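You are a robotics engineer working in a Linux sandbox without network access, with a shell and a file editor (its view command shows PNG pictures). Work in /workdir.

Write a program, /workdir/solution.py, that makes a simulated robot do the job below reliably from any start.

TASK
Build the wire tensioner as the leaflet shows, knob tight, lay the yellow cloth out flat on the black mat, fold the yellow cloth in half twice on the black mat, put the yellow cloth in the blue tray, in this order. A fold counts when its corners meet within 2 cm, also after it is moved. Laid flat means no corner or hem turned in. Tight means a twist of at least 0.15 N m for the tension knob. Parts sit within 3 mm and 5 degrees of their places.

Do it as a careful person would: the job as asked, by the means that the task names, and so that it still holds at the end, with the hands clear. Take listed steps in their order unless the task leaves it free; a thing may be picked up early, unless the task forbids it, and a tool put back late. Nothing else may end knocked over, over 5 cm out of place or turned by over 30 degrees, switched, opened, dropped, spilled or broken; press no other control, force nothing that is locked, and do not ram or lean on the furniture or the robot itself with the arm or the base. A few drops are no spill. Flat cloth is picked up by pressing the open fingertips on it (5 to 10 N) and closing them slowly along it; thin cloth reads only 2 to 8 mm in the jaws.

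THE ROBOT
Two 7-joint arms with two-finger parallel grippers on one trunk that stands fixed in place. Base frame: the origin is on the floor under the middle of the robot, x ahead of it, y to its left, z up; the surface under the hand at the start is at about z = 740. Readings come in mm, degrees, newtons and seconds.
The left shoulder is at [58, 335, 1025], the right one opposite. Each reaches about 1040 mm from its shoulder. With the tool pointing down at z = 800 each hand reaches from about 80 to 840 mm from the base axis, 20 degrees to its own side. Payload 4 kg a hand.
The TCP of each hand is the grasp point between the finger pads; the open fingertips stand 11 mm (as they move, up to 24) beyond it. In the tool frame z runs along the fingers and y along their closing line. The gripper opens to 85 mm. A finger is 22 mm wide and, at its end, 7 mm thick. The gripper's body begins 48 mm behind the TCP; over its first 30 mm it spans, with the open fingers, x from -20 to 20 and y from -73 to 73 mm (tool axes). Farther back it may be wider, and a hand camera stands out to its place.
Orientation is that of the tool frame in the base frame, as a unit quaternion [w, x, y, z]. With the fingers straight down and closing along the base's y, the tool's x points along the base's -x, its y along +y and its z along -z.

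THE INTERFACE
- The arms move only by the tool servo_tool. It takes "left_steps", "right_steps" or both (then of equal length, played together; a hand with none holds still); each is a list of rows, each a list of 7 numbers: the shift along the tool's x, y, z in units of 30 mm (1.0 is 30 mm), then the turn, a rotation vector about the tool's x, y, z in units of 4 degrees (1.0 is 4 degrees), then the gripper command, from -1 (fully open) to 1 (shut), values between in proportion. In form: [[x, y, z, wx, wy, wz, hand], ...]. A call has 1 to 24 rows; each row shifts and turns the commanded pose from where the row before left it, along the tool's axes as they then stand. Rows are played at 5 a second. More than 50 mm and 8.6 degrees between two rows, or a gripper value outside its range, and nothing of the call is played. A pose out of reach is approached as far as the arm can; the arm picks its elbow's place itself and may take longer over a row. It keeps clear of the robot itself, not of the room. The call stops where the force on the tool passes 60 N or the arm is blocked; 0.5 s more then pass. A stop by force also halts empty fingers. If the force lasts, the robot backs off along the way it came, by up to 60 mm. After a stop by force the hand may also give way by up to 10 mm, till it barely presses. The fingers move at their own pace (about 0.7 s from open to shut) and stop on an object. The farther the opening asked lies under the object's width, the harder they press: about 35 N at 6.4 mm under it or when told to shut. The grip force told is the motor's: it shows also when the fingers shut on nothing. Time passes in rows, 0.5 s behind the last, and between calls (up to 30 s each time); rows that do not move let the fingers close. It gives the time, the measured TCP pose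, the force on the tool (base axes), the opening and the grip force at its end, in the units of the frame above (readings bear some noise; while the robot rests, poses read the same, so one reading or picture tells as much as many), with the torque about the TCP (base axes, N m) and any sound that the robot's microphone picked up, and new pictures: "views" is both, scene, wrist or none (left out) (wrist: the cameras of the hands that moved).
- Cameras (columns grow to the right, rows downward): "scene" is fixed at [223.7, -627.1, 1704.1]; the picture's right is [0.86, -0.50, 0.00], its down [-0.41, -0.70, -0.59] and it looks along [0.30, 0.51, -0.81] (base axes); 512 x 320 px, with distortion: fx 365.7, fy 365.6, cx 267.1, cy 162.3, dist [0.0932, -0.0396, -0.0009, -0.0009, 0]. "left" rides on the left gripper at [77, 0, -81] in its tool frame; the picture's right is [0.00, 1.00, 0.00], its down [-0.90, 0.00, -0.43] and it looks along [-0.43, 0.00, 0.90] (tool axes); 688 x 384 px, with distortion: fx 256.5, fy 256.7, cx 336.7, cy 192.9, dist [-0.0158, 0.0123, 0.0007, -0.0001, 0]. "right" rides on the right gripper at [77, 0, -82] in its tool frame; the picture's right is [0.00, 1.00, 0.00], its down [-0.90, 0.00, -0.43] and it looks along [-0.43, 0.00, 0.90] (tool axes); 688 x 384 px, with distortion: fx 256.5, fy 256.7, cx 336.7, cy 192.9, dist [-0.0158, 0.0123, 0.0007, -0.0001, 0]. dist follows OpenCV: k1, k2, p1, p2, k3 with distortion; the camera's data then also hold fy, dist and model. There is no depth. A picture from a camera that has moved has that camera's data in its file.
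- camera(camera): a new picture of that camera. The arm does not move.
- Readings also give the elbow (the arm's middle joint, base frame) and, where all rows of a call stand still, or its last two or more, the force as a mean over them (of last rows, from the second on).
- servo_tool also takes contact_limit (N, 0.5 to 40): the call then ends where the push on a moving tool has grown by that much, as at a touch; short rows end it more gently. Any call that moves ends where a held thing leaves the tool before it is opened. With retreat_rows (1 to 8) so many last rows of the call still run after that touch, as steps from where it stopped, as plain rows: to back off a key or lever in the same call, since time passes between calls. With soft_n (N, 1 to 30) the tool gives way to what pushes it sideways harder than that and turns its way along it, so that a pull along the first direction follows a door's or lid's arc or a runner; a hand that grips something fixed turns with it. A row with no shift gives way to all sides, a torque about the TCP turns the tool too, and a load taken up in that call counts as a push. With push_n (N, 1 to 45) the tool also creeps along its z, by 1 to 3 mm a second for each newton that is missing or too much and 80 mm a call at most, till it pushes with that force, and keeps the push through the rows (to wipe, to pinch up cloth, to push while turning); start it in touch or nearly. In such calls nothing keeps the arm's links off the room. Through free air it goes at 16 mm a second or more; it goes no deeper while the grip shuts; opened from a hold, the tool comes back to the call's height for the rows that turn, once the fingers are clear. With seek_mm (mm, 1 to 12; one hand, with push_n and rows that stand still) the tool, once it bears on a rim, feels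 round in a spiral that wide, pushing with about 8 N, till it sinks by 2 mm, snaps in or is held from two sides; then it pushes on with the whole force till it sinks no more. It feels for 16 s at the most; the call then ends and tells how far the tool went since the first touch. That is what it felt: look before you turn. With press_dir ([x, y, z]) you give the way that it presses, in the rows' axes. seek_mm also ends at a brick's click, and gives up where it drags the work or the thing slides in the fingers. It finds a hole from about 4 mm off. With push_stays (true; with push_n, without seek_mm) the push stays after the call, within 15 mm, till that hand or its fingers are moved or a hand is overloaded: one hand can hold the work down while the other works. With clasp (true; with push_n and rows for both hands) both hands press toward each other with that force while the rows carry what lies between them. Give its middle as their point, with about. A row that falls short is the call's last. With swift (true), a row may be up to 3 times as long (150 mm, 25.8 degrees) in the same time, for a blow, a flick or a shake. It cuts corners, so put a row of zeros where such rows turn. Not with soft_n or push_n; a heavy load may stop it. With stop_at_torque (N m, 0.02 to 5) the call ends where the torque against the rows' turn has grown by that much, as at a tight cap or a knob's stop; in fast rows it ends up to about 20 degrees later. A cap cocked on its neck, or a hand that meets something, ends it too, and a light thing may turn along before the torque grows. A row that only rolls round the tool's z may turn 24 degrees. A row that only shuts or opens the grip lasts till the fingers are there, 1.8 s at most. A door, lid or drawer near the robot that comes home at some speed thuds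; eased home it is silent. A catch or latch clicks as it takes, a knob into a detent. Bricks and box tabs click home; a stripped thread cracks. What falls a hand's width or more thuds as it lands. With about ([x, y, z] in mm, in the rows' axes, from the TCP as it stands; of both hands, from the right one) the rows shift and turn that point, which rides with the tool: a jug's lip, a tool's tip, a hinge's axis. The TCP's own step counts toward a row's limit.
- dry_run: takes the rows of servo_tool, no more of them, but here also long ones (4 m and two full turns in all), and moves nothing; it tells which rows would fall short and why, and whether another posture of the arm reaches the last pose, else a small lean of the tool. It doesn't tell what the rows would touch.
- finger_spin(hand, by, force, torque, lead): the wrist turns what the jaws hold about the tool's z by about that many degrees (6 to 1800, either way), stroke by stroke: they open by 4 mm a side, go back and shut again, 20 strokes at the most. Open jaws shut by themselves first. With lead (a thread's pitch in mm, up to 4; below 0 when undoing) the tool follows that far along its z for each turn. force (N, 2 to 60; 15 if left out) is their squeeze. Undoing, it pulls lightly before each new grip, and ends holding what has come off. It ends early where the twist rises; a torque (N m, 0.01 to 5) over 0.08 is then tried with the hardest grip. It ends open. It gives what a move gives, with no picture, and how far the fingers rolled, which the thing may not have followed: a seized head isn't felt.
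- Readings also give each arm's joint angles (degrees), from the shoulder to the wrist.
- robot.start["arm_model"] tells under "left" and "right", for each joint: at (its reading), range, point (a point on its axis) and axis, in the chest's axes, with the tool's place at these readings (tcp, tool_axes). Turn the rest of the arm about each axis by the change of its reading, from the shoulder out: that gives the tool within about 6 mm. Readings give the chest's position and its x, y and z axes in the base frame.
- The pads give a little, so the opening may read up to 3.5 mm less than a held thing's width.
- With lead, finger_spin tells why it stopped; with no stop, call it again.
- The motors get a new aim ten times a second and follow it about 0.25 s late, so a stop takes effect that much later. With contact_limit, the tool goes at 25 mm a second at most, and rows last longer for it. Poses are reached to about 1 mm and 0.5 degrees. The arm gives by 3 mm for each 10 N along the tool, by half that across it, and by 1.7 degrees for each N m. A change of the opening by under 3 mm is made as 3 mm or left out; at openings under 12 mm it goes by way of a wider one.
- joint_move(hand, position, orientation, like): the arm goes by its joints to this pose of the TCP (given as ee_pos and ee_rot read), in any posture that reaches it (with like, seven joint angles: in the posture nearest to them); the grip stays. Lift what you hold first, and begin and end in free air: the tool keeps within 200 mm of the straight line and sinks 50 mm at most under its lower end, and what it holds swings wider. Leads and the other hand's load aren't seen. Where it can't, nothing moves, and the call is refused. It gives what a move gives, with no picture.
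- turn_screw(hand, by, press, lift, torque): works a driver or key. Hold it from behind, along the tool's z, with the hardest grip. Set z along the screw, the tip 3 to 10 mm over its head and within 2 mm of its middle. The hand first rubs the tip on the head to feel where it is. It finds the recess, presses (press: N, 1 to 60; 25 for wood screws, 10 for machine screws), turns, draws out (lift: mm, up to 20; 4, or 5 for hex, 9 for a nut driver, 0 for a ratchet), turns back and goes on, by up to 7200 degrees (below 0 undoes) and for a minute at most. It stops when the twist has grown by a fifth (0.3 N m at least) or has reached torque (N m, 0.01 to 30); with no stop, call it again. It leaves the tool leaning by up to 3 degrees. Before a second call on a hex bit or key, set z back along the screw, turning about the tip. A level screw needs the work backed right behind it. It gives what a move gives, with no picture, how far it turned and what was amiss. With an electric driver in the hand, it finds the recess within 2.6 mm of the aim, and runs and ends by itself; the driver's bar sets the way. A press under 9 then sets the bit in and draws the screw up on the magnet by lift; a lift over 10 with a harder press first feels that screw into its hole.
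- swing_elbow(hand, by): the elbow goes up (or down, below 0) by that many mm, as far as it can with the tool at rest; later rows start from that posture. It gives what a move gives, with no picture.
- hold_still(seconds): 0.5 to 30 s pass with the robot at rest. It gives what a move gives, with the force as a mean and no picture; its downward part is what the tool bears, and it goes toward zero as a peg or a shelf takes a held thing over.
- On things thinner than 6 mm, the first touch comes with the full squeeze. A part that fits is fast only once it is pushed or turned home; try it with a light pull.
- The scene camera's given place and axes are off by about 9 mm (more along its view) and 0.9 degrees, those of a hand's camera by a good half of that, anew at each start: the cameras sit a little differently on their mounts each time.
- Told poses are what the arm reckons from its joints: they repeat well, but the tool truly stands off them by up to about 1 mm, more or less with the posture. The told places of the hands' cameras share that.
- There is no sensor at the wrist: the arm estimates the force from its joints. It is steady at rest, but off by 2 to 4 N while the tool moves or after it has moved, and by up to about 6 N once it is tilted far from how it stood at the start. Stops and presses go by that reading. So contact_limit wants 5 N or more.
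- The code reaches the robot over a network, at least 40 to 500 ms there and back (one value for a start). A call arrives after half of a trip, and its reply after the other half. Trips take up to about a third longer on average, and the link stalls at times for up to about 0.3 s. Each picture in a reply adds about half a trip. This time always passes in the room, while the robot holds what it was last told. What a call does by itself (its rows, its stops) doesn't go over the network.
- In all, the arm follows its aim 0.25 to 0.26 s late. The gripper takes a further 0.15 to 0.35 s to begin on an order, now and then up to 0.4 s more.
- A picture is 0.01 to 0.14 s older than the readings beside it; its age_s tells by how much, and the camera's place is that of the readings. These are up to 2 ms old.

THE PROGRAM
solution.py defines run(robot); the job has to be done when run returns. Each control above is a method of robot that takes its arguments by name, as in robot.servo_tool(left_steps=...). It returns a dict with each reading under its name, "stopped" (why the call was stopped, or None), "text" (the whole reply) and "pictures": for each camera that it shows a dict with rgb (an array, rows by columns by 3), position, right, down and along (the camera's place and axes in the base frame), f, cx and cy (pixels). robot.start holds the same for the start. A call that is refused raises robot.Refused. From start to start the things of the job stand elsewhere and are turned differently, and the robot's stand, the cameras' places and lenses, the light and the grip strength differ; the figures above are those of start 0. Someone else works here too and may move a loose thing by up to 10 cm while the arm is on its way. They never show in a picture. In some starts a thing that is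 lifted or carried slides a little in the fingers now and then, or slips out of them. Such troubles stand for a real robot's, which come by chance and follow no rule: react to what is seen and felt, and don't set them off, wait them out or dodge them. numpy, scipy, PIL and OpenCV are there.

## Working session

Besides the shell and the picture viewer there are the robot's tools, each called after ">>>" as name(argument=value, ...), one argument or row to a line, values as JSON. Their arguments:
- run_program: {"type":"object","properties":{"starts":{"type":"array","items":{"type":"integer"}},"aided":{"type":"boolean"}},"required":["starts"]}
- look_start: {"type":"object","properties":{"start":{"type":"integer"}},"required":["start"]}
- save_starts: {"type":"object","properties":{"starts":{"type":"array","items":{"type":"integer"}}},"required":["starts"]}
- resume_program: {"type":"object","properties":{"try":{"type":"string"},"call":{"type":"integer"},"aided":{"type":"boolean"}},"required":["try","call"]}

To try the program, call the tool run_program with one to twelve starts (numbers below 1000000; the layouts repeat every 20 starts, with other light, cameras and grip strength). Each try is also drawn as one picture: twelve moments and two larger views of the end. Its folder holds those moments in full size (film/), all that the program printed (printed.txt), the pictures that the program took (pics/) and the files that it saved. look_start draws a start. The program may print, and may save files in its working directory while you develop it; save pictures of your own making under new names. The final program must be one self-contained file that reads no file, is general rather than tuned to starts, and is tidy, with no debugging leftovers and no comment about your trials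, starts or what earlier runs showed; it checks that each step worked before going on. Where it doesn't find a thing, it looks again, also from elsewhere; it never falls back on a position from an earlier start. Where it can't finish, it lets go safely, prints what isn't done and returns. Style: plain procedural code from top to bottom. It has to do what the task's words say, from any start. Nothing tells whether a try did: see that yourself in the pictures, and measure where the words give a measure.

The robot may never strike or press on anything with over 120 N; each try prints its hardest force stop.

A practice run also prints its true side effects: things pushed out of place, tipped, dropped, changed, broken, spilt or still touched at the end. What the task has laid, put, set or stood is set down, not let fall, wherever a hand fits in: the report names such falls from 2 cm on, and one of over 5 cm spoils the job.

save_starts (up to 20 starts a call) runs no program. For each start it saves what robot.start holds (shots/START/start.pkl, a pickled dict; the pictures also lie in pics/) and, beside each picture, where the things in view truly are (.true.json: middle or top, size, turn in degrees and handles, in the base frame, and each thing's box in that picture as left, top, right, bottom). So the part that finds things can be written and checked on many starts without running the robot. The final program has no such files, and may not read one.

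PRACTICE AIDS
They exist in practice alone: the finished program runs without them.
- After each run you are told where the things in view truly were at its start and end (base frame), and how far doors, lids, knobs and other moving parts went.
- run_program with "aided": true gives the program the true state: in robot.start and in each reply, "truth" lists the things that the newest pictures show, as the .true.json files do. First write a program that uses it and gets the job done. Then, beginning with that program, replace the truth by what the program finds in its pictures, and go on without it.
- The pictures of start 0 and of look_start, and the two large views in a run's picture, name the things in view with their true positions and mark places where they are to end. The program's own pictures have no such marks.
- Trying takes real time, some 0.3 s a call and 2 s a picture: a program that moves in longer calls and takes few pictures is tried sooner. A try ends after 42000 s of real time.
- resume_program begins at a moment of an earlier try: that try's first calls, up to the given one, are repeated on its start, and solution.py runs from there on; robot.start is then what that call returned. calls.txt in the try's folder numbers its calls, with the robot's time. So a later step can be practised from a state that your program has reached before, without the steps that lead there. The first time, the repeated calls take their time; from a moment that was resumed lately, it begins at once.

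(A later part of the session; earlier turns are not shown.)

```bash
cd /workdir/dev; cat p4_tensioner.py
```

```text
# ---------------------------------------------------------------- building the tensioner

def over_stud():
    """The TCP height at which a held part clears the stud."""
    return world["table"] + STUD_HEIGHT + 42


def remember(picture, centre, half):
    """Update the lists of loose parts and the foot's place from a picture."""
    foot = foot_in(picture, centre, half)
    if foot and not (world["foot"] and distance(foot["middle"], world["foot"]["middle"]) < 15):
        world["foot"] = foot
    seen = parts_in(picture, centre, half)
    if world["foot"]:
        seen = [part for part in seen if distance(part["top"], world["foot"]["middle"]) > 30]
    world["parts"] = distinct(seen + world["parts"])
    return seen


def search_table(wide):
    """Look over the table beside the mat for the foot and the loose parts; if wide, over the mat and farther out too.

    Returns the pictures."""
    spots = [(-90, -250), (90, -250), (90, -430), (-90, -430)]
    if wide:
        spots = [(0, 100), (0, -80)] + spots[:3] + [(60, -580), (-120, -580)] + spots[3:]
    world["parts"], tall, pictures = [], [], []
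    arm["right"]["grip"] = -1.0
    for spot in spots:
        xy = world["mat"]["middle"] + spot
        travel("right", viewing_pose(xy, world["table"] + 330, -90, 15), over_stud() + 60, step=48, within=15)
        pictures.append(shoot("right"))
        remember(pictures[-1], xy + (0, -60), 300)
        rgb, valid, origin = top_view(pictures[-1], xy + (200, 0), 240, world["table"], 4.0)
        pale = valid & is_paper(rgb) & (rgb[..., 0] > rgb[..., 2])
        tall.append(origin + 4.0 * np.argwhere(opened(closed(pale, 3), 9))[::5])
    tall = np.vstack(tall)
    world["leaflet"] = tall[tall[:, 0] > world["mat"]["middle"][0] + 100]
    log("search", [(p["kind"], p["top"][:2].round().tolist(), round(p["score"], 2)) for p in world["parts"]], world["foot"], len(world["leaflet"]))
    return pictures


def room_for_hand(xy, yaw, gap, low, tall, middling=()):
    """The least distance from the fingers to low things, from the knuckles and camera to middling ones, and from all to tall ones."""
    room, higher = 40.0, [*middling, *tall]
    shapes = [(low, (0, 0), (11, gap / 2 + 9)), (higher, (0, 0), (22, gap / 2 + 38)), (higher, (-65, 0), (35, 25)),
              (tall, (0, 0), (42, 42))]
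    for things, middle, half_sides in shapes:
        for points, radius in things:
            if len(points):
                offsets = np.atleast_2d(points)[:, :2] - xy[:2]
                local = np.column_stack([offsets @ heading(yaw), offsets @ heading(yaw + 90)]) - middle
                beyond = np.abs(local) - half_sides
                outside = np.linalg.norm(np.maximum(beyond, 0), axis=1) + np.minimum(beyond.max(1), 0)
                room = min(room, outside.min() - radius)
    return room


def plate_points():
    foot = world["foot"]
    along, across = heading(foot["yaw"]), heading(foot["yaw"] + 90)
    return [foot["middle"] + a * along + b * across for a in np.linspace(-50, 50, 7) for b in np.linspace(-40, 40, 6)]


def eyelet_places():
    """The two places where the foot's eyelet may stand."""
    return [world["foot"]["middle"] + 42 * heading(world["foot"]["yaw"] + turn) for turn in (0, 180)]


def room_at_part(part, yaw, gap):
    """How much room the hand has at this part, of which no more than it needs is counted."""
    middle = world["foot"]["middle"]
    low = [([middle], HUB_RADIUS) if on_plate(part["top"]) else (plate_points(), 2), (eyelet_places(), 12)]
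    low += [([other["top"]], other["radius"]) for other in world["parts"] if distance(other["top"], part["top"]) > 15]
    return min(room_for_hand(part["top"], yaw, gap, low, [(world["leaflet"], -25)], [([middle], 8)]), 18)


def picking_yaw(part, gap):
    """The yaw that leaves the most room round the hand at this part; of equally good ones, one that needs little turning."""
    target = stacking_yaw()
    return max(wrist_yaws("right", part["top"], 0.0, 10.0), key=lambda yaw: room_at_part(part, yaw, gap) - 0.02 * abs(yaw - target))


def stacking_yaw():
    """A yaw that keeps the fingers off the foot's eyelet and the camera off the leaflet."""
    foot = world["foot"]
    options = [(yaw, off) for off in (-25, 0, 25) for yaw in wrist_yaws("right", foot["middle"], foot["yaw"] + off)]
    return max(options, key=lambda o: min(room_for_hand(foot["middle"], o[0], 55, [], [(world["leaflet"], -25)]), 25)
               - 0.05 * abs(o[0] + 80) - 0.15 * abs(o[1]))[0]


def inspect_part(part, gap):
    """Look at a part from straight above. Returns it as now seen, with the yaw to take it at, or None if it is gone."""
    for _ in range(3):
        yaw = picking_yaw(part, gap)
        travel("right", viewing_pose(part["top"][:2] - 10 * heading(yaw), over_stud() + 81, yaw), over_stud())
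        world["parts"] = [other for other in world["parts"] if distance(other["top"], part["top"]) > 25]
        seen = [other for other in remember(shoot("right"), part["top"], 150) if other["kind"] == part["kind"]]
        if not seen:
            return None
        before, part = part, min(seen, key=lambda other: distance(other["top"], part["top"]))
        if distance(part["top"], before["top"]) < 15:
            return dict(part, yaw=yaw)
    return None


def holding(kind):
    """Whether the right hand presses on something as wide as this part."""
    shape = PARTS[kind]
    return -shape["gives"] < arm["right"]["gap"] - 2 * shape["radius"] < 2 and arm["right"]["squeeze"] > 2


def rim_seen(picture, kind, top, play=2.0, clearly=0.52):
    """Whether the picture shows the rim of such a part round this point."""
    log("rim", kind, *fit_circle(picture, top, PARTS[kind]["radius"], play, 0.0)[::2])
    return fit_circle(picture, top, PARTS[kind]["radius"], play, 0.0)[2] > clearly


def shift_in_hand(picture, kind, top):
    """How far from this point of the tool frame a picture shows the middle of the held part's top, by its rim and its hole."""
    shape, axes, tcp = PARTS[kind], axes_of(picture["pose"]), picture["pose"][:3]
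    bevel = tcp + axes @ (top + [0, 0, 0.9])
    rgb, valid, origin = top_view(picture, bevel, 30, bevel[2], 0.5)
    field = edge_field(rgb, np.ones_like(valid), 1.2)
    field /= np.abs(field) + 0.3
    score = ring_response(field, 2 * shape["radius"]) + ring_response(field, 2 * shape["hole"])
    shifts = (with_z(origin + 0.5 * np.moveaxis(np.indices(score.shape), 0, -1), bevel[2]) - bevel) @ axes
    score *= (np.abs(shifts[..., 0]) < 9) & (np.abs(shifts[..., 1]) < 2.5)
    log("in hand", top, shifts[np.unravel_index(score.argmax(), score.shape)], score.max(), arm["right"]["gap"])
    return shifts[np.unravel_index(score.argmax(), score.shape)] * [1, 1, 0] * (score.max() > 0.7)


def come_down(part, pose, gap):
    """Bring the hand to a pose just over a part, feeling its way down where there is little room. Returns whether it got there."""
    if room_at_part(part, pose[3], gap) > 8 and distance(part["top"], world["foot"]["middle"]) > 75:
        return travel("right", pose, over_stud(), within=1.5)
    travel("right", pose_at(pose, over_stud(), pose[3]), over_stud(), within=1.5)
    return not lower("right", pose, 5, 9) and go("right", pose, within=1.5)


def take_part(part, gap, askew):
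    """Grip a part low down by its rim and lift it; unless it lies askew, only if its rim is seen between the fingers.

    Returns how it is held (where its top's middle should lie in the tool frame, and how far from there it is seen), or None."""
    kind, shape = part["kind"], PARTS[part["kind"]]
    floor = part["top"][2] - shape["height"]
    grasp = pose_at(part["top"], floor + 1.5 + tip_reach(2 * shape["radius"] - 2), part["yaw"])
    held, above = None, pose_at(grasp, grasp[2] + shape["height"] + 6, grasp[3])
    if come_down(part, above, gap) and (askew or rim_seen(shoot("right"), kind, part["top"])):
        lower("right", grasp, 5, 9)
        if arm["right"]["pose"][2] < grasp[2] + 2.5:
            set_jaws({"right": shape["jaws"]})
            pose = arm["right"]["pose"]
            log("gripped", kind, arm["right"]["gap"], arm["right"]["squeeze"], pose - grasp, arm["right"]["force"])
            top = axes_of(pose).T @ (part["top"] - pose[:3]) * [1, 0, 1]
            held = {"top": top, "shift": shift_in_hand(shoot("right"), kind, top)}
    if held and holding(kind):
        go("right", at_height("right", grasp[2] + 12), step=12, within=8)
    else:
        set_jaws({"right": gap})
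    go("right", at_height("right", over_stud()))
    return held if holding(kind) else None


def free_place(xy):
    """The nearest place, clear of the foot and of other parts, to which a part can be drawn from here without meeting them."""
    foot = world["foot"]
    things = [(foot["middle"], HUB_RADIUS), *((place, 12) for place in eyelet_places())]
    things += [(other["top"][:2], other["radius"] + 6) for other in world["parts"] if distance(other["top"], xy) > 15]

    def cost(goal):
        way = np.linspace(xy, goal, 12)
        crowding = sum(max(min(radius + 21, distance(xy, place)) - np.linalg.norm(way - place, axis=1).min(), 0)
                       for place, radius in things)
        crowding += max(within_rectangle(goal, foot) + 42, 0) + 60 - np.linalg.norm(world["leaflet"] - goal, axis=1).min(initial=60)
        return distance(xy, goal) + 8 * crowding + 1000 * (not over_table(goal - (30, 0)))

    return min((xy + length * heading(turn) for length in range(30, 120, 10) for turn in range(0, 360, 15)), key=cost)


def slide_clear(xy):
    """Press the shut fingertips on the part that lies here, and draw it to a free place."""
    goal, stud = free_place(xy), [([world["foot"]["middle"]], 8)]
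    world["parts"] = [other for other in world["parts"] if distance(other["top"], xy) > 15]
    yaw = max(wrist_yaws("right", xy, 0.0, 10.0), key=lambda yaw: min(
        15, *(room_for_hand(point, yaw, 0, [], [(world["leaflet"], -25)], stud) for point in np.linspace(xy, goal, 4))))
    arm["right"]["grip"] = 1.0
    travel("right", pose_at(xy + 3 * unit(goal - xy), over_stud(), yaw), over_stud(), within=1.5)
    lower("right", at_height("right", world["table"] + tip_reach(0) + 4), 4, 8)
    here = arm["right"]["pose"]
    if 5 < here[2] - tip_reach(0) - world["table"] < 42:
        follow({"right": [here] * 3 + [pose_at(goal, *here[2:4])]}, 4, push_n=6)
    log("SLID", xy, goal, round(here[2] - tip_reach(0) - world["table"]), round(arm["right"]["pose"][2] - tip_reach(0) - world["table"]))
    go("right", at_height("right", over_stud()))


def clear_foot():
    """Draw whatever part has fallen on the foot, or against it, away from there."""
    for _ in range(6):
        middle = world["foot"]["middle"]
        travel("right", viewing_pose(middle, over_stud() + 105, stacking_yaw(), 15), over_stud(), within=10)
        picture = shoot("right")
        places = holes_in(picture, middle, 100) + [part["top"][:2] for part in remember(picture, middle, 190)]
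        fallen = [xy for xy in places if distance(xy, middle) > 26 and within_rectangle(xy, world["foot"]) > -22]
        if distance(world["foot"]["middle"], middle) < 15:
            if not fallen:
                return
            slide_clear(fallen[0])


def tipped_parts(kind, pictures):
    """What may be parts of this kind on their sides in these pictures, and is nothing else that is known; the likeliest first."""
    known = [(world["foot"]["middle"], 34), *((place, 16) for place in eyelet_places()), *((p["top"], 16) for p in world["parts"])]
    seen = [part for picture in pictures for part in tipped_in(picture, kind, picture["pose"], 260)]
    return distinct([part for part in seen if all(distance(part["top"], place) > radius for place, radius in known)
                     and (np.linalg.norm(world["leaflet"] - part["top"][:2], axis=1) > 20).all()])


def stand_up(part):
    """Take a part that lies on its side, and set it down on the mat with the hand leaning so far that it comes to stand.

    Where there is no room to take it by its rim, it is only brought there by its ends. Returns whether such a part was there."""
    kind, shape, yaw = part["kind"], PARTS[part["kind"]], stacking_yaw()
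    radius, gap = shape["radius"], 2 * shape["radius"] + 16
    arm["right"]["grip"] = grip_for(gap)
    for _ in range(2):
        travel("right", viewing_pose(part["top"], over_stud() + 90, yaw, 12), over_stud(), within=10)
        seen = [other for other in tipped_parts(kind, [shoot("right")]) if distance(other["top"], part["top"]) < 30]
        if not seen:
            return False
        part = seen[0]
    yaw = max(wrist_yaws("right", part["top"], part["axis"], 90.0),
              key=lambda yaw: room_at_part(part, yaw, gap) - 0.25 * abs(wrap(yaw - part["axis"], 180)))
    grasp = pose_at(part["top"], part["top"][2] - radius - 5 + tip_reach(2 * radius), yaw)
    if not come_down(part, pose_at(grasp, grasp[2] + radius + 10, yaw), gap):
        slide_clear(part["top"][:2])
        return True
    lower("right", grasp, 5, 9)
    set_jaws({"right": shape["jaws"]})
    log("TIPPED", part, yaw, arm["right"]["pose"] - grasp, arm["right"]["gap"])
    if arm["right"]["gap"] > 2 * radius + 3:
        set_jaws({"right": gap})
    spot, toward = world["mat"]["middle"] + (90, -90), heading(-30)
    pose = pose_at(spot, world["mat_z"] + 0.53 * radius + 0.42 * shape["height"], bearing(toward) - 180, lean_toward(toward, 58))
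    pose[:3] -= (tip_reach(2 * radius) - 5) * axes_of(pose)[:, 2]
    upright, above = pose_at(spot, world["mat_z"] + 75, pose[3]), pose_at(pose, pose[2] + 20, pose[3], pose[4:])
    travel("right", upright, over_stud(), step=28)
    if arm["right"]["squeeze"] > 2 and arm["right"]["gap"] > 4:
        go("right", above, step=28)
        lower("right", pose, 3, 8)
        log("STOOD", arm["right"]["pose"] - pose, arm["right"]["gap"], arm["right"]["joints"], arm["right"]["force"])
        set_jaws({"right": gap}, 4)
        go("right", pose_at(pose[:2] - 15 * toward, upright[2], pose[3], pose[4:]), upright)
    world["parts"].append({"kind": kind, "top": with_z(spot, world["mat_z"] + shape["height"]), "radius": radius, "score": 1})
    return True


def fetch(kind):
    """Find a part of this kind and pick it up; one that leans or lies on its side is first stood on the mat.

    Returns how it is held."""
    gap = 2 * PARTS[kind]["radius"] + 16
    searches, misses = 0, 0
    for _ in range(30):
        known = [part for part in world["parts"] if part["kind"] == kind]
        if not known:
            if searches == 3:
                break
            clear_foot()
            pictures = search_table(wide=searches > 0)
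            searches += 1
            if all(part["kind"] != kind for part in world["parts"]) and any(map(stand_up, tipped_parts(kind, pictures)[:5])):
                searches = 1
            continue
        arm["right"]["grip"] = grip_for(gap)
        part = inspect_part(known[0], gap)
        if part is None:
            continue
        held = take_part(part, gap, misses > 2)
        if held is None:
            misses, searches = misses + 1, 0
            if misses > 1 or within_rectangle(part["top"], world["foot"]) > -part["radius"] - 15:
                slide_clear(part["top"][:2])
            continue
        world["parts"] = [other for other in world["parts"] if distance(other["top"], part["top"]) > 15]
        if misses <= 2:
            return held
        set_aside(kind)
        misses = 0
    raise Trouble("the %s could not be found and picked up" % kind)


def set_aside(kind):
    """Set the held part down on the mat, to be taken afresh from there."""
    shape, spot, yaw = PARTS[kind], world["mat"]["middle"] - (0, 60), arm["right"]["pose"][3]
    travel("right", pose_at(spot, world["mat_z"] + 45, yaw), over_stud())
    lower("right", pose_at(spot, world["mat_z"] + tip_reach(arm["right"]["gap"]) + 1, yaw), 4, 7)
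    set_jaws({"right": 2 * shape["radius"] + 16})
    log("SET ASIDE", kind)
    world["parts"].insert(0, {"kind": kind, "top": with_z(spot, world["mat_z"] + shape["height"]), "radius": shape["radius"], "score": 1})


def stud_in(picture):
    """Keep the stud's top and direction from a picture taken straight above it. Returns whether it was seen."""
    foot = world["foot"]
    under = [surface_under(point) for point in plate_points()]
    floor = np.mean([np.mean(under), np.max(under)])
    base, _, sure = fit_circle(picture, with_z(foot["middle"], floor + HUB_HEIGHT), HUB_RADIUS, 3.0, 0.0)
    base = base if sure > 0.5 else with_z(foot["middle"], base[2])
    fits = [fit_circle(picture, with_z(base[:2] + shift, floor + STUD_HEIGHT), STUD_RADIUS, 1.5, 0.5)
            for shift in [np.zeros(2), *(2.8 * heading(np.arange(0, 360, 60)).T)]]
    top, _, quality = max(fits, key=lambda fit: fit[2])
    log("stud", foot["middle"], base, sure, top, quality, np.ptp(under))
    world["stud"] = top
    world["axis"] = unit(top - base) if np.ptp(under) else np.array([0.0, 0.0, 1.0])
    return quality > 0.55


def locate_stud():
    """Look at the stud from straight above. Returns the picture, or None if it is not found."""
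    for offset in (14, 14, 8, 18, 3, 11):
        aim, yaw = world["foot"]["middle"], stacking_yaw()
        travel("right", viewing_pose(aim - offset * heading(yaw), over_stud() + 81, yaw), over_stud(), step=28)
        picture = shoot("right")
        foot = foot_in(picture, aim, 190)
        if foot is None:
            go("right", viewing_pose(aim - 40 * heading(yaw), world["table"] + 340, yaw, 10), within=15)
            world["foot"] = foot_in(shoot("right"), aim, 260) or world["foot"]
            continue
        world["foot"] = foot
        if distance(foot["middle"], aim) < 9 and stud_in(picture):
            return picture
    return None


def foot_in_place(picture):
    """Whether what this picture shows of the foot's plate lies where the plate was last seen."""
    green, origin = green_in(picture, world["foot"]["middle"], 130)
    depths = within_rectangle(origin + np.argwhere(largest(green)), world["foot"])
    log("in place", len(depths), (depths < -3).sum())
    return len(depths) > 1500 and np.mean(depths < -4) < 0.02


def pose_on_stud(point, depth, yaw):
    """The pose, with the tool along the stud, that puts a point of the tool frame this far down the stud's axis."""
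    axis = world["axis"]
    pose = pose_at((0, 0), 0, yaw, lean_toward(-axis, np.degrees(np.arccos(min(axis[2], 1.0)))))
    pose[:3] = world["stud"] - depth * axis - axes_of(pose) @ point
    return pose


def depth_on_stud(point):
    pose = arm["right"]["pose"]
    return float((world["stud"] - pose[:3] - axes_of(pose) @ point) @ world["axis"])


def bring_over_stud(kind, held):
    """Hold the part just over the stud. Returns the middle of its underside in the tool frame, or None if it has slid or is lost."""
    under = held["top"] + held["shift"] / 2 + [0, 0, PARTS[kind]["height"]]
    for _ in range(4):
        picture = locate_stud() if holding(kind) else None
        if picture is None or not holding(kind):
            return None
        yaw = picture["pose"][3]
        go("right", pose_on_stud(under, -14, yaw), pose_on_stud(under, -6, yaw), within=0.7)
        picture = shoot("right")
        if not holding(kind) or distance(shift_in_hand(picture, kind, held["top"]), held["shift"]) > 1.7:
            return None
        if foot_in_place(picture):
            go("right", pose_on_stud(under, -4, yaw), within=0.6)
            return under
    return None


def thread_on(kind, held, seat):
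    """Slide the held part down the stud, whose top stands seat above the stack, till it rests there or the palm is near.

    Returns whether it has come so far."""
    under = bring_over_stud(kind, held)
    if under is None:
        return False
    yaw = arm["right"]["pose"][3]
    touched = lower("right", pose_on_stud(under, min(8, seat - 1.5), yaw), 2, 6)
    log("enter", touched, depth_on_stud(under), arm["right"]["force"])
    if touched and holding(kind) and depth_on_stud(under) < 4:
        hold("right", 5, push_n=8, seek_mm=4)
        log("seek", depth_on_stud(under))
        under[:2] = (axes_of(arm["right"]["pose"]).T @ (world["stud"] - arm["right"]["pose"][:3]))[:2]
    if depth_on_stud(under) < 4 or not holding(kind):
        return False
    goal = min(seat + 1.5, PALM_ROOM + under[2])
    if depth_on_stud(under) < goal:
        lower("right", pose_on_stud(under, goal, yaw), 5, 14)
    if depth_on_stud(under) < goal - 8:
        lower("right", pose_on_stud(under, goal, yaw), 5, 20)
    log("down", depth_on_stud(under), seat, arm["right"]["force"])
    return depth_on_stud(under) > max(goal - 8, 4.5)


def on_stack(kind, seat, threaded=True):
    """Let go, rise and see whether such a part now lies on the stack; one that was not felt going on has to show more clearly."""
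    play, clearly = (2.0, 0.52) if kind == KNOB else (1.0, 0.59 if threaded else 0.68)
    set_jaws({"right": 2 * PARTS[kind]["radius"] + 14})
    go("right", at_height("right", over_stud()))
    top = world["stud"] - (seat - PARTS[kind]["height"]) * world["axis"]
    for turn in (0, 180):
        yaw = wrist_yaws("right", top, arm["right"]["pose"][3] + turn, 360)[:1] or [arm["right"]["pose"][3]]
        go("right", pose_at(top, over_stud(), yaw[0]))
        if rim_seen(shoot("right"), kind, top, play, clearly):
            return True
    return False


def stroke_left():
    """How far the right wrist can still turn clockwise."""
    return arm["right"]["pose"][3] - middle_yaw("right", arm["right"]["pose"]) + 125


def turn_knob(angle, step, **options):
    """Turn the held knob, pressing on it so that the foot stays put. Returns whether it met a twist, and how far it went."""
    before = arm["right"]["pose"][3]
    stopped = roll("right", angle, step, push_n=10, **options)
    world["knob turned"] += before - arm["right"]["pose"][3]
    log("stroke", bool(stopped), round(before - arm["right"]["pose"][3]), round(world["knob turned"]), arm["right"]["pose"][:3], arm["right"]["force"], arm["right"]["torque"][2])
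    return bool(stopped), before - arm["right"]["pose"][3]


def stack_part(kind, seat):
    """Put a part of this kind on the stud, whose top stands seat above where the part comes to rest."""
    for _ in range(8):
        world["knob turned"] = 0.0
        threaded = thread_on(kind, fetch(kind), seat)
        if not threaded:
            go("right", at_height("right", over_stud()))
            if holding(kind):
                set_aside(kind)
                continue
        elif kind == KNOB and holding(kind):
            turn_knob(np.clip(stroke_left(), 24, 240), 12, stop_at_torque=0.45)
        if on_stack(kind, seat, threaded):
            return
        clear_foot()
        if locate_stud() and on_stack(kind, seat, threaded):
            return
    raise Trouble("the %s is not on the stud" % kind)


def grip_knob(seat):
    """Take the knob afresh where it now stands on the stud, the wrist wound back for a full stroke. Returns the hand's height."""
    depth = min(THREAD_START + THREAD_PITCH * world["knob turned"] / 360, seat)
    under = np.array([0.0, 0.0, tip_reach(31) + 0.5])
    yaw = middle_yaw("right", world["stud"]) + 115
    set_jaws({"right": 2 * PARTS[KNOB]["radius"] + 14})
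    if yaw - arm["right"]["pose"][3] > 10:
        roll("right", arm["right"]["pose"][3] - yaw, 23)
    pose = pose_on_stud(under, depth, yaw)
    go("right", pose_at(pose, arm["right"]["pose"][2], yaw, pose[4:]), within=1.5)
    lower("right", pose, 5, 9)
    set_jaws({"right": 0})
    log("knob", arm["right"]["pose"] - pose, arm["right"]["gap"], arm["right"]["force"], arm["right"]["torque"][2])
    if not holding(KNOB):
        set_jaws({"right": 2 * PARTS[KNOB]["radius"] + 14})
        raise Trouble("the knob could not be gripped on the stud")
    return arm["right"]["pose"][2]


def tighten_knob(seat):
    """Screw the knob down till it clearly resists with more than the twist asked for.

    The wrist feels that twist; where the grip is too weak to give it, the fingers slip round the knob and sink down it."""
    full_travel = 360 * (seat - THREAD_START) / THREAD_PITCH
    met, signs, level = False, 0, grip_knob(seat)
    for _ in range(90):
        near_seat = world["knob turned"] > full_travel - 300
        if world["knob turned"] > full_travel + 720:
            break
        if stroke_left() < 55:
            level = grip_knob(seat)
        if met and near_seat:
            met, went = turn_knob(24, 3, stop_at_torque=0.3)
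            seated = met and went < 12
        else:
            met = turn_knob(min(stroke_left() - 25, 72 if near_seat else 240), 12, stop_at_torque=0.3 if near_seat else 0.45)[0]
            seated = False
        slipped = near_seat and arm["right"]["pose"][2] < level - 9
        if seated and not slipped:
            turn_knob(18, 2)
        if seated or slipped:
            loaded = arm["right"]["torque"][2]
            set_jaws({"right": 2 * PARTS[KNOB]["radius"] + 14})
            twist = loaded - arm["right"]["torque"][2]
            signs += 2 if twist > 0.27 else 1 if twist > 0.18 or slipped else 0
            log("twist", twist, slipped, signs)
            if signs >= 2 and on_stack(KNOB, seat):
                log(DBG["truth"].get(KNOB), DBG["truth"].get("tensioner foot"))
                return
            level = grip_knob(seat)
    raise Trouble("the knob is not tight")


def build_tensioner():
    search_table(wide=False)
    if world["foot"] is None:
        search_table(wide=True)
    if world["foot"] is None or locate_stud() is None:
        raise Trouble("the tensioner's foot was not found")
    seat = STUD_HEIGHT - HUB_HEIGHT
    for kind in LEAFLET_ORDER:
        stack_part(kind, seat)
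        seat -= PARTS[kind]["height"]
    stack_part(KNOB, THREAD_START)
    tighten_knob(seat)
    park("right")
```

```bash
cd /workdir/dev; cat p3_parts.py; cat tl.sh; cat c53.py
```

```text
# ---------------------------------------------------------------- seeing the tensioner's parts

PARTS = {
    "pressure disc": {"radius": 19.0, "height": 8.0, "hole": 4.5, "jaws": 0.0, "gives": 6.0},
    "felt pad": {"radius": 17.0, "height": 10.0, "hole": 4.2, "jaws": 22.0, "gives": 11.0},
    "buffer sleeve": {"radius": 11.0, "height": 22.0, "hole": 4.3, "jaws": 15.5, "gives": 5.5},
    "thrust collar": {"radius": 13.0, "height": 9.0, "hole": 4.5, "jaws": 0.0, "gives": 6.0},
    "tension knob": {"radius": 16.5, "height": 16.0, "hole": 3.8, "jaws": 0.0, "gives": 6.0},
}
LEAFLET_ORDER = ["pressure disc", "felt pad", "felt pad", "pressure disc", "buffer sleeve", "thrust collar"]
KNOB = "tension knob"
HOLE_RADIUS = 4.7
PLATE_SIDES = np.array([100.0, 80.0])
PLATE_HEIGHT, HUB_HEIGHT, STUD_HEIGHT = 12.0, 22.0, 103.0
HUB_RADIUS, STUD_RADIUS = 22.0, 3.7
PALM_ROOM = 46.0
THREAD_START, THREAD_PITCH = 6.6, 1.25


def edge_field(rgb, valid, sigma):
    """Each pixel's edge as a complex number: twice the edge's bearing, and a length near 1 for any clear edge."""
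    tones = blur(np.log(rgb + 12), sigma)
    down, across = np.gradient(tones, axis=(0, 1))
    field = ((down + 1j * across) ** 2).sum(-1)
    return field / (np.abs(field) + 0.002) * ndimage.binary_erosion(valid, iterations=2)


def ring_response(field, radius):
    """How fully a circle of this radius, round each pixel, runs along edges."""
    span = np.arange(-int(radius) - 3, int(radius) + 4)
    offset = span[:, None] + 1j * span[None, :]
    weight = np.exp(-0.5 * ((np.abs(offset) - radius) / 0.8) ** 2)
    kernel = weight / weight.sum() * np.exp(2j * np.angle(offset))
    return sum(cv2.filter2D(np.float32(part(field)), -1, np.float32(part(kernel))) for part in (np.real, np.imag))


def kind_by_colour(colour, wood):
    """The parts that can have this colour, judged against the wooden top in the same light."""
    red, green, blue = np.log((colour + 4) / (wood + 4))
    warmth, yellowness = red - green, green - blue
    if warmth > 0.15:
        return ["buffer sleeve"]
    if yellowness > 0.0 and green > -0.3:
        return ["thrust collar"]
    if green > 0.3:
        return ["felt pad", "thrust collar", "pressure disc"] if yellowness > -0.26 else ["pressure disc", "felt pad"]
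    if warmth > -0.1:
        return []
    return ["tension knob", "pressure disc"] if green > -0.3 else ["tension knob"]


def wood_colour(rgb, valid):
    warm = valid & (np.log((rgb[..., 0] + 4) / (rgb[..., 2] + 4)) > 0.4)
    if warm.sum() > 1500:
        world["wood"] = np.median(rgb[warm], axis=0)
    return world["wood"]


def is_paper(rgb):
    return rgb[..., 2] > 1.9 * world["wood"][2]


def printed(picture, xy, radius):
    """Whether what is seen at this place is a drawing on the leaflet: it has paper round it."""
    ring = project(picture, with_z(xy[:2] + radius * heading(np.arange(0, 360, 5)).T, world["table"]))
    valid = sample(clear_of_fingers(picture), ring) > 0.99
    return (is_paper(sample(picture["rgb"], ring)) & valid).sum() > 0.45 * valid.sum()


def fit_circle(picture, centre, radius, play, radius_play, normal=(0.0, 0.0, 1.0)):
    """The circle near a given one that runs best along edges in the picture: its centre, its radius and how well (0 to 1)."""
    first = unit(np.cross([0.0, 1.0, 0.0], normal))
    plane = np.array([first, np.cross(normal, first)])
    spokes = heading(np.arange(0, 360, 5)).T
    span = min(1.5 * play + radius_play + 1, radius - 0.5)
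    radii = radius + np.arange(-span, 1.5 * play + radius_play + 1, 0.1)
    pixels = project(picture, centre + (spokes @ plane)[:, None] * radii[None, :, None])
    tones = sample(np.log(picture["rgb"].astype(np.float32) + 12), pixels)
    edges = np.linalg.norm(ndimage.gaussian_filter1d(tones, 3, axis=1, order=1, mode="nearest"), axis=-1)
    edges /= edges.max(1, keepdims=True) + 0.002
    best, coarse = np.array([0.0, 0.0, radius]), 0.5
    for reach, stride in (([play, play, radius_play], coarse), ([coarse, coarse, min(coarse, radius_play)], 0.1)):
        grid = np.meshgrid(*[b + np.arange(-r, r + stride / 2, stride) for b, r in zip(best, reach)])
        tries = np.stack(grid, -1).reshape(-1, 3)
        along = tries[:, :2] @ spokes.T
        hits = along + np.sqrt(np.maximum(tries[:, 2:] ** 2 - (tries[:, :2] ** 2).sum(1)[:, None] + along ** 2, 0))
        index = np.clip(np.round((hits - radii[0]) / 0.1).astype(int), 0, len(radii) - 1)
        scores = edges[np.arange(len(spokes)), index].mean(1)
        best = tries[scores.argmax()]
    return centre + best[:2] @ plane, best[2], float(scores.max())


def surface_under(xy):
    return world["mat_z"] if within_rectangle(xy, world["mat"]) > 0 else world["table"]


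def over_table(points):
    """Whether these points lie beyond the table's near edge, which runs just short of the mat."""
    return np.asarray(points)[..., 0] > world["mat"]["middle"][0] - world["mat"]["sides"][0] / 2 - 15


def on_plate(xy):
    return world["foot"] is not None and within_rectangle(xy, world["foot"]) > 0


def parts_in(picture, centre, half):
    """The parts that lie flat near a place in this picture, the clearest first."""
    found = []
    for kind, shape in PARTS.items():
        rgb, valid, origin = top_view(picture, centre, half, world["table"] + shape["height"])
        field = edge_field(rgb, valid, 0.8)
        rim, hole = ring_response(field, shape["radius"]), ring_response(field, HOLE_RADIUS)
        score = 0.6 * rim + 0.4 * hole
        wood = wood_colour(rgb, valid)
        for spot in np.argwhere((score > 0.62) & (hole > 0.5) & (score == ndimage.maximum_filter(score, 15))):
            face = spot + (shape["radius"] + HOLE_RADIUS) / 2 * heading(np.arange(0, 360, 15)).T
            kinds = kind_by_colour(np.median(sample(rgb, face[:, ::-1]), axis=0), wood)
            if kind in kinds and not printed(picture, origin + spot, 42):
                top = with_z(origin + spot, surface_under(origin + spot) + shape["height"])
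                raised = on_level(picture, project(picture, top), top[2] + PLATE_HEIGHT)[0]
                top = raised if on_plate(raised) else top
                top, radius, _ = fit_circle(picture, top, shape["radius"], 2.0, 2.5)
                doubt = 0.15 * abs(radius - shape["radius"]) + 0.04 * kinds.index(kind)
                found.append({"kind": kind, "top": top, "radius": radius, "score": float(score[tuple(spot)]) - doubt})
    return distinct([part for part in found if part["score"] > 0.45])


def distinct(parts):
    kept = []
    for part in sorted(parts, key=lambda part: -part["score"]):
        if all(distance(part["top"], other["top"]) > 20 for other in kept):
            kept.append(part)
    return kept


def green_in(picture, centre, half):
    """Where a top view at the height of the foot's plate is green, and the place of its first pixel."""
    rgb, valid, origin = top_view(picture, centre, half, world["table"] + PLATE_HEIGHT)
    red, green, blue = np.moveaxis(np.log((blur(rgb, 1.0) + 4) / (wood_colour(rgb, valid) + 4)), -1, 0)
    valid &= over_table(origin + np.moveaxis(np.indices(valid.shape), 0, -1))
    return opened(valid & (green - red > 0.27) & (2 * green - red - blue > 0.12), 2), origin


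def foot_in(picture, centre, half):
    """The green plate of the tensioner's foot in this picture, with the hub in its middle, or None.

    Its yaw is that of its long side. What is missing of it is taken to lie beyond the picture's near edge."""
    green, origin = green_in(picture, centre, half)
    labels, count = ndimage.label(green)
    for label in range(1, count + 1):
        region = labels == label
        if not 3300 < region.sum() < 9500:
            continue
        plate = rectangle_of(region, origin, 1.0)
        if plate["sides"][1] > plate["sides"][0]:
            plate.update(sides=plate["sides"][::-1], yaw=plate["yaw"] + 90)
        missing = PLATE_SIDES - plate["sides"]
        hub = not region[tuple(np.int32(plate["middle"] - origin))]
        if hub and -12 < missing.min() and missing.max() < 16 and not printed(picture, plate["middle"], 75):
            axes = np.array([heading(plate["yaw"]), heading(plate["yaw"] + 90)])
            back = np.maximum(missing - 2, 0) / 2 * (axes @ heading(picture["pose"][3]))
            return dict(plate, middle=plate["middle"] - back @ axes, sides=PLATE_SIDES)
    return None


def axis_of_tipped(kind, box, shading):
    """The bearing of a tipped part's axis: along its short side or, where its sides are alike, the way its shading stays the same."""
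    if 2 * PARTS[kind]["radius"] > PARTS[kind]["height"] + 5:
        return box["yaw"] + 90 * (box["sides"][0] > box["sides"][1])
    return box["yaw"] + 90 * ((shading * np.exp(-2j * np.radians(box["yaw"]))).real > 0)


def tipped_in(picture, kind, centre, half):
    """What may be parts of this kind on their sides near a place: things of that size and colour that stand out from the ground."""
    radius, height = PARTS[kind]["radius"], PARTS[kind]["height"]
    rgb, valid, origin = top_view(picture, centre, half, world["table"] + 14)
    wood, tones, field = wood_colour(rgb, valid), np.log(blur(rgb, 1.0) + 4), edge_field(rgb, valid, 0.8)
    change = tones - np.log(cv2.medianBlur(np.uint8(rgb), 61) + 4.0)
    odd = (np.ptp(change, axis=-1) > 0.25) | (change[..., 1] * (-1 if kind == KNOB else 1) > 0.25)
    odd &= (np.ptp(tones - np.log(wood + 4), axis=-1) > 0.3) & ~green_in(picture, centre, half)[0]
    labels = ndimage.label(opened(odd | ~valid, 3))[0]
    sizes, found = np.bincount(labels.ravel()), []
    for label in np.flatnonzero((150 < sizes) & (sizes < 1350)):
        region = labels == label
        box = rectangle_of(region, origin, 1.0)
        xy, (short, long) = box["middle"], np.sort(box["sides"])
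        if sizes[label] < 0.68 * short * long or not over_table(xy) or printed(picture, xy, 42):
            continue
        if kind in kind_by_colour(np.median(rgb[region], axis=0), wood) and -5 < long - 2 * radius < 12 and short > height - 3:
            found.append({"kind": kind, "top": with_z(xy, surface_under(xy) + PLATE_HEIGHT * on_plate(xy) + 2 * radius),
                          "axis": axis_of_tipped(kind, box, field[ndimage.binary_erosion(region, iterations=4)].sum()),
                          "radius": radius, "score": -abs(long - 2 * radius) - 0.5 * abs(short - height)})
    return found


def holes_in(picture, centre, half):
    """The places near this one where a part shows its dark hole, also one that leans or lies on another; the clearest first."""
    rgb, valid, origin = top_view(picture, centre, half, world["table"] + 18)
    hole, grey = ring_response(edge_field(rgb, valid, 0.8), HOLE_RADIUS), np.log(rgb.mean(-1) + 12)
    found = (hole > 0.55) & (hole == ndimage.maximum_filter(hole, 15)) & (blur(grey, 2) < blur(grey, 6) - 0.1)
    found &= blur(green_in(picture, centre, half)[0], 5) < 0.25
    return [origin + spot for spot in sorted(np.argwhere(found), key=lambda spot: -hole[tuple(spot)])]
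#!/bin/bash
# tl.sh RUN_startN from to : compact tensioner log
awk -F'[][|]' -v a=$2 -v b=$3 '$2>=a && $2<=b' ../runs/$1/log.txt | grep -v "in hand\|in place\|mount\|\] mat\|FETCHED\|DROP [bfpt]" | sed 's/np.float64//g; s/array//g; s/  */ /g; s/\(\.[0-9][0-9]\)[0-9]*/\1/g; s/the commanded pose.*//; s/(the readings.*//; s/\.0\([],]\)/\1/g; s/|[0-9]*|/|/; s/pressure //g; s/ pad//g; s/buffer //g; s/thrust //g; s/tension //g; s/stopped in row//; s/(right hand)//' | sed "s/'//g; s/, sides.*//; s/\([0-9][0-9][0-9]\)\.[0-9]*/\1/g; s/\(gripped [a-z]* [0-9.]* [0-9.]*\).*/\1/; s/\(down [-0-9.]* [0-9.]*\).*/\1/; s/\(enter [A-Za-z]* [-0-9.]*\).*/\1/" | cut -c1-${4:-150}
# practice only: parts are dropped on purpose to try the recovery
QUOTA = {"pressure disc": 2, "felt pad": 2, "buffer sleeve": 2, "thrust collar": 2, "tension knob": 3}
CAP = 1100
_fetch = fetch
def fetch(kind):
    if DBG["time"] > CAP + 400: raise Trouble("time cap")
    held = _fetch(kind); rng = DBG["rng"]
    log("FETCHED", kind)
    if QUOTA[kind] and DBG["time"] < CAP:
        QUOTA[kind] -= 1; yaw = arm["right"]["pose"][3]; gap = 2 * PARTS[kind]["radius"] + 16
        if QUOTA[kind] == 2:
            yaw = rng.uniform(-230, -170) if rng.random() < 0.5 else rng.uniform(-70, -20)
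            xy = world["mat"]["middle"] + (30, -20)
            travel("right", pose_at(xy, over_stud(), yaw), over_stud())
            go("right", pose_at(xy, world["table"] + (48 if "sleeve" in kind else 70), yaw, lean_toward(heading(yaw), -(62 if "sleeve" in kind else 84))))
            set_jaws({"right": gap}); log("DROP leaning", kind, xy)
            go("right", at_height("right", over_stud()), pose_at(xy, over_stud(), yaw))
        else:
            a = rng.uniform(-100, 100); xy = world["foot"]["middle"] + rng.uniform(25, 80) * heading(a); way = heading(rng.uniform(-70, 70))
            travel("right", pose_at(xy - 25 * way, over_stud(), yaw), over_stud(), step=28)
            arm["right"]["grip"] = grip_for(gap)
            follow({"right": [pose_at(xy + 25 * way, over_stud(), yaw)]}, 13); log("DROP", kind, xy)
        rest(1.5)
        go("right", viewing_pose(xy, 1020, yaw, 15), within=15); shoot("right", "dropped")
        log("LIES", [(t["centre"], t["tilt"]) for t in DBG["truth"][kind]], "foot", DBG["truth"]["tensioner foot"][0]["centre"])
    return held
def do_job(left_to_do):
    DBG["rng"] = np.random.default_rng(variant(bot))
    survey()
    build_tensioner()
    log("BUILT")
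```

```bash
cd /workdir/dev; for s in 147 148 157 161 162 163 169 171; do echo "== $s"; grep -E "SLID|TIPPED|STOOD|SET ASIDE|not |DROP|LIES" ../runs/126_start$s/log.txt | tail -7 | cut -c1-170; done
```

```text
== 147
[1176|1035|s227] SLID [722.1 109.3] [743.3  88.1] 3 3
[1251|1096|s242] SLID [722.2 109.4] [743.4 130.6] 4 4
[1322|1154|s257] SLID [722.3 109.4] [743.5 130.6] 3 3
[1394|1214|s272] SLID [722.3 109.4] [701.1 130.6] 3 3
[1467|1276|s287] SLID [722.2 109.4] [743.4 130.6] 4 4
[1540|1335|s302] SLID [722.2 109.4] [701.  130.6] 3 3
[1584|1376|s316] TROUBLE the tension knob could not be found and picked up
== 148
[927|893|s143] TIPPED {'kind': 'buffer sleeve', 'top': array([ 271.6, -215.6,  761.5]), 'axis': np.float64(-37.87498474121094), 'radius': 11.0, 'score': np.float64(-3.670
[939|905|s143] STOOD [-0.8 -0.6 -0.   0.3  0.1  0.1] 20.3 [ -82.1  -90.9 -103.9   95.   -39.5   34.8  -65.5] [2.3 2.  0.8]
[986|955|s152] DROP thrust collar [ 331.  -313.1]
[989|958|s153] LIES [([350.0, -322.0, 744.0], 180)] foot [299.0, -270.0, 791.0]
[1029|989|s162] DROP thrust collar [ 290.  -206.8]
[1033|992|s163] LIES [([273.0, -200.0, 753.0], 90)] foot [299.0, -270.0, 791.0]
[1121|1069|s192] TROUBLE the thrust collar could not be found and picked up
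== 157
[94|68|s22] DROP pressure disc [ 306.9 -288.5]
[98|71|s23] LIES [([509.0, -240.0, 744.0], 0), ([299.0, -294.0, 756.0], 1)] foot [304.0, -254.0, 793.0]
[126|94|s26] SLID [ 298.8 -293.4] [ 283.3 -351.4] 20 11
[158|121|s33] DROP pressure disc [ 312.  -278.6]
[161|123|s34] LIES [([310.0, -290.0, 766.0], 5), ([297.0, -298.0, 756.0], 1)] foot [304.0, -254.0, 793.0]
[262|206|s65] TROUBLE the pressure disc could not be found and picked up
== 161
[314|264|s43] SLID [ 415.1 -287.7] [ 422.8 -316.7] 18 8
[333|288|s44] SLID [ 416.1 -288.7] [ 423.8 -317.7] 8 8
[396|374|s57] DROP felt pad [ 426.7 -242.5]
[400|379|s58] LIES [([288.0, -354.0, 745.0], 0), ([480.0, -298.0, 745.0], 0)] foot [402.0, -233.0, 791.0]
[432|420|s67] DROP felt pad [ 410.6 -311.9]
[435|424|s68] LIES [([402.0, -306.0, 745.0], 0), ([480.0, -298.0, 745.0], 0)] foot [402.0, -233.0, 791.0]
[598|648|s109] TROUBLE the pressure disc could not be found and picked up
== 162
[364|278|s66] DROP felt pad [ 724.9 -302. ]
[367|281|s67] LIES [([802.0, -444.0, 745.0], 0), ([720.0, -267.0, 745.0], 180)] foot [730.0, -352.0, 791.0]
[504|395|s86] SLID [ 802.  -444.2] [ 773. -452.] 9 9
[563|442|s92] SLID [ 796.8 -446.9] [ 767.8 -454.7] 9 9
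[621|489|s98] SLID [ 788.9 -446.2] [ 759.9 -454. ] 9 9
[665|529|s105] SET ASIDE felt pad
[792|647|s139] TROUBLE the pressure disc could not be found and picked up
== 163
[659|609|s142] DROP thrust collar [ 503.8 -394. ]
[663|612|s143] LIES [([503.0, -393.0, 756.0], 0)] foot [488.0, -355.0, 791.0]
[684|642|s146] SLID [ 503. -393.] [ 490.1 -441.3] 20 0
[737|699|s157] SLID [ 502.2 -400. ] [ 522.2 -434.6] 11 9
[773|733|s165] DROP thrust collar [ 518.1 -354.7]
[776|736|s166] LIES [([517.0, -355.0, 778.0], 127)] foot [488.0, -355.0, 791.0]
[865|817|s195] TROUBLE the thrust collar could not be found and picked up
== 169
[2283|1758|s239] SLID [ 267.9 -272.3] [ 252.9 -246.3] 29 26
[2298|1769|s240] SLID [ 267.9 -272.3] [ 252.9 -246.3] 29 26
[2311|1778|s241] SLID [ 267.9 -272.3] [ 252.9 -246.3] 24 22
[2324|1788|s242] SLID [ 266.9 -272.3] [ 251.9 -246.3] 28 26
[2337|1797|s243] SLID [ 266.9 -272.3] [ 251.9 -246.3] 28 26
[2350|1806|s244] SLID [ 267.9 -272.3] [ 252.9 -246.3] 25 22
[2362|1816|s248] TROUBLE the felt pad could not be found and picked up
== 171
[841|798|s159] SLID [ 404.9 -140.4] [417.8 -92.2] 22 1
[898|848|s170] TIPPED {'kind': 'thrust collar', 'top': array([ 408.9, -133. ,  768.6]), 'axis': np.float64(90.0), 'radius': 13.0, 'score': np.float64(-7.0)} -270.0 [-0.4 
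[905|859|s170] STOOD [ 0.6 -0.1  3.  -0.  -0.3 -0.2] 25.6 [  88.8   71.6   45.5   96.8   29.4   31.8 -124. ] [0.1 1.  7.5]
[930|879|s173] DROP thrust collar [ 415.9 -185.5]
[933|882|s174] LIES [([410.0, -188.0, 763.0], 152)] foot [378.0, -183.0, 793.0]
[967|921|s177] SLID [ 412.  -187.9] [ 472.6 -222.9] 29 -1
[1068|1009|s207] TROUBLE the thrust collar could not be found and picked up
```

```bash
cd /workdir/dev; ./tl.sh 126_start147 960 1260 170 | head -50; grep -n "" ../runs/126_start147/calls.txt | sed -n 1025,1037p | cut -c1-200
```

```text
[962|s182] SLID [721 109] [700 130] 2 2
[977|s187] search [] {middle: ([ 486, -233])
[1002|s196] search [(knob, [722, 110], (0.67))] {middle: ([ 486, -233])
[1032|s197] SLID [722 109] [701 130] 4 4
[1050|s202] search [] {middle: ([ 486, -233])
[1077|s211] search [(knob, [722, 110], (0.68))] {middle: ([ 486, -233])
[1104|s212] SLID [722 109] [701 130] 3 3
[1120|s217] search [] {middle: ([ 486, -233])
[1146|s226] search [(knob, [722, 110], (0.7))] {middle: ([ 486, -233])
[1176|s227] SLID [722 109] [743 88.1] 3 3
[1193|s232] search [] {middle: ([ 486, -233])
[1222|s241] search [(knob, [722, 110], (0.69))] {middle: ([ 486, -233])
[1251|s242] SLID [722 109] [743 130] 4 4
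```

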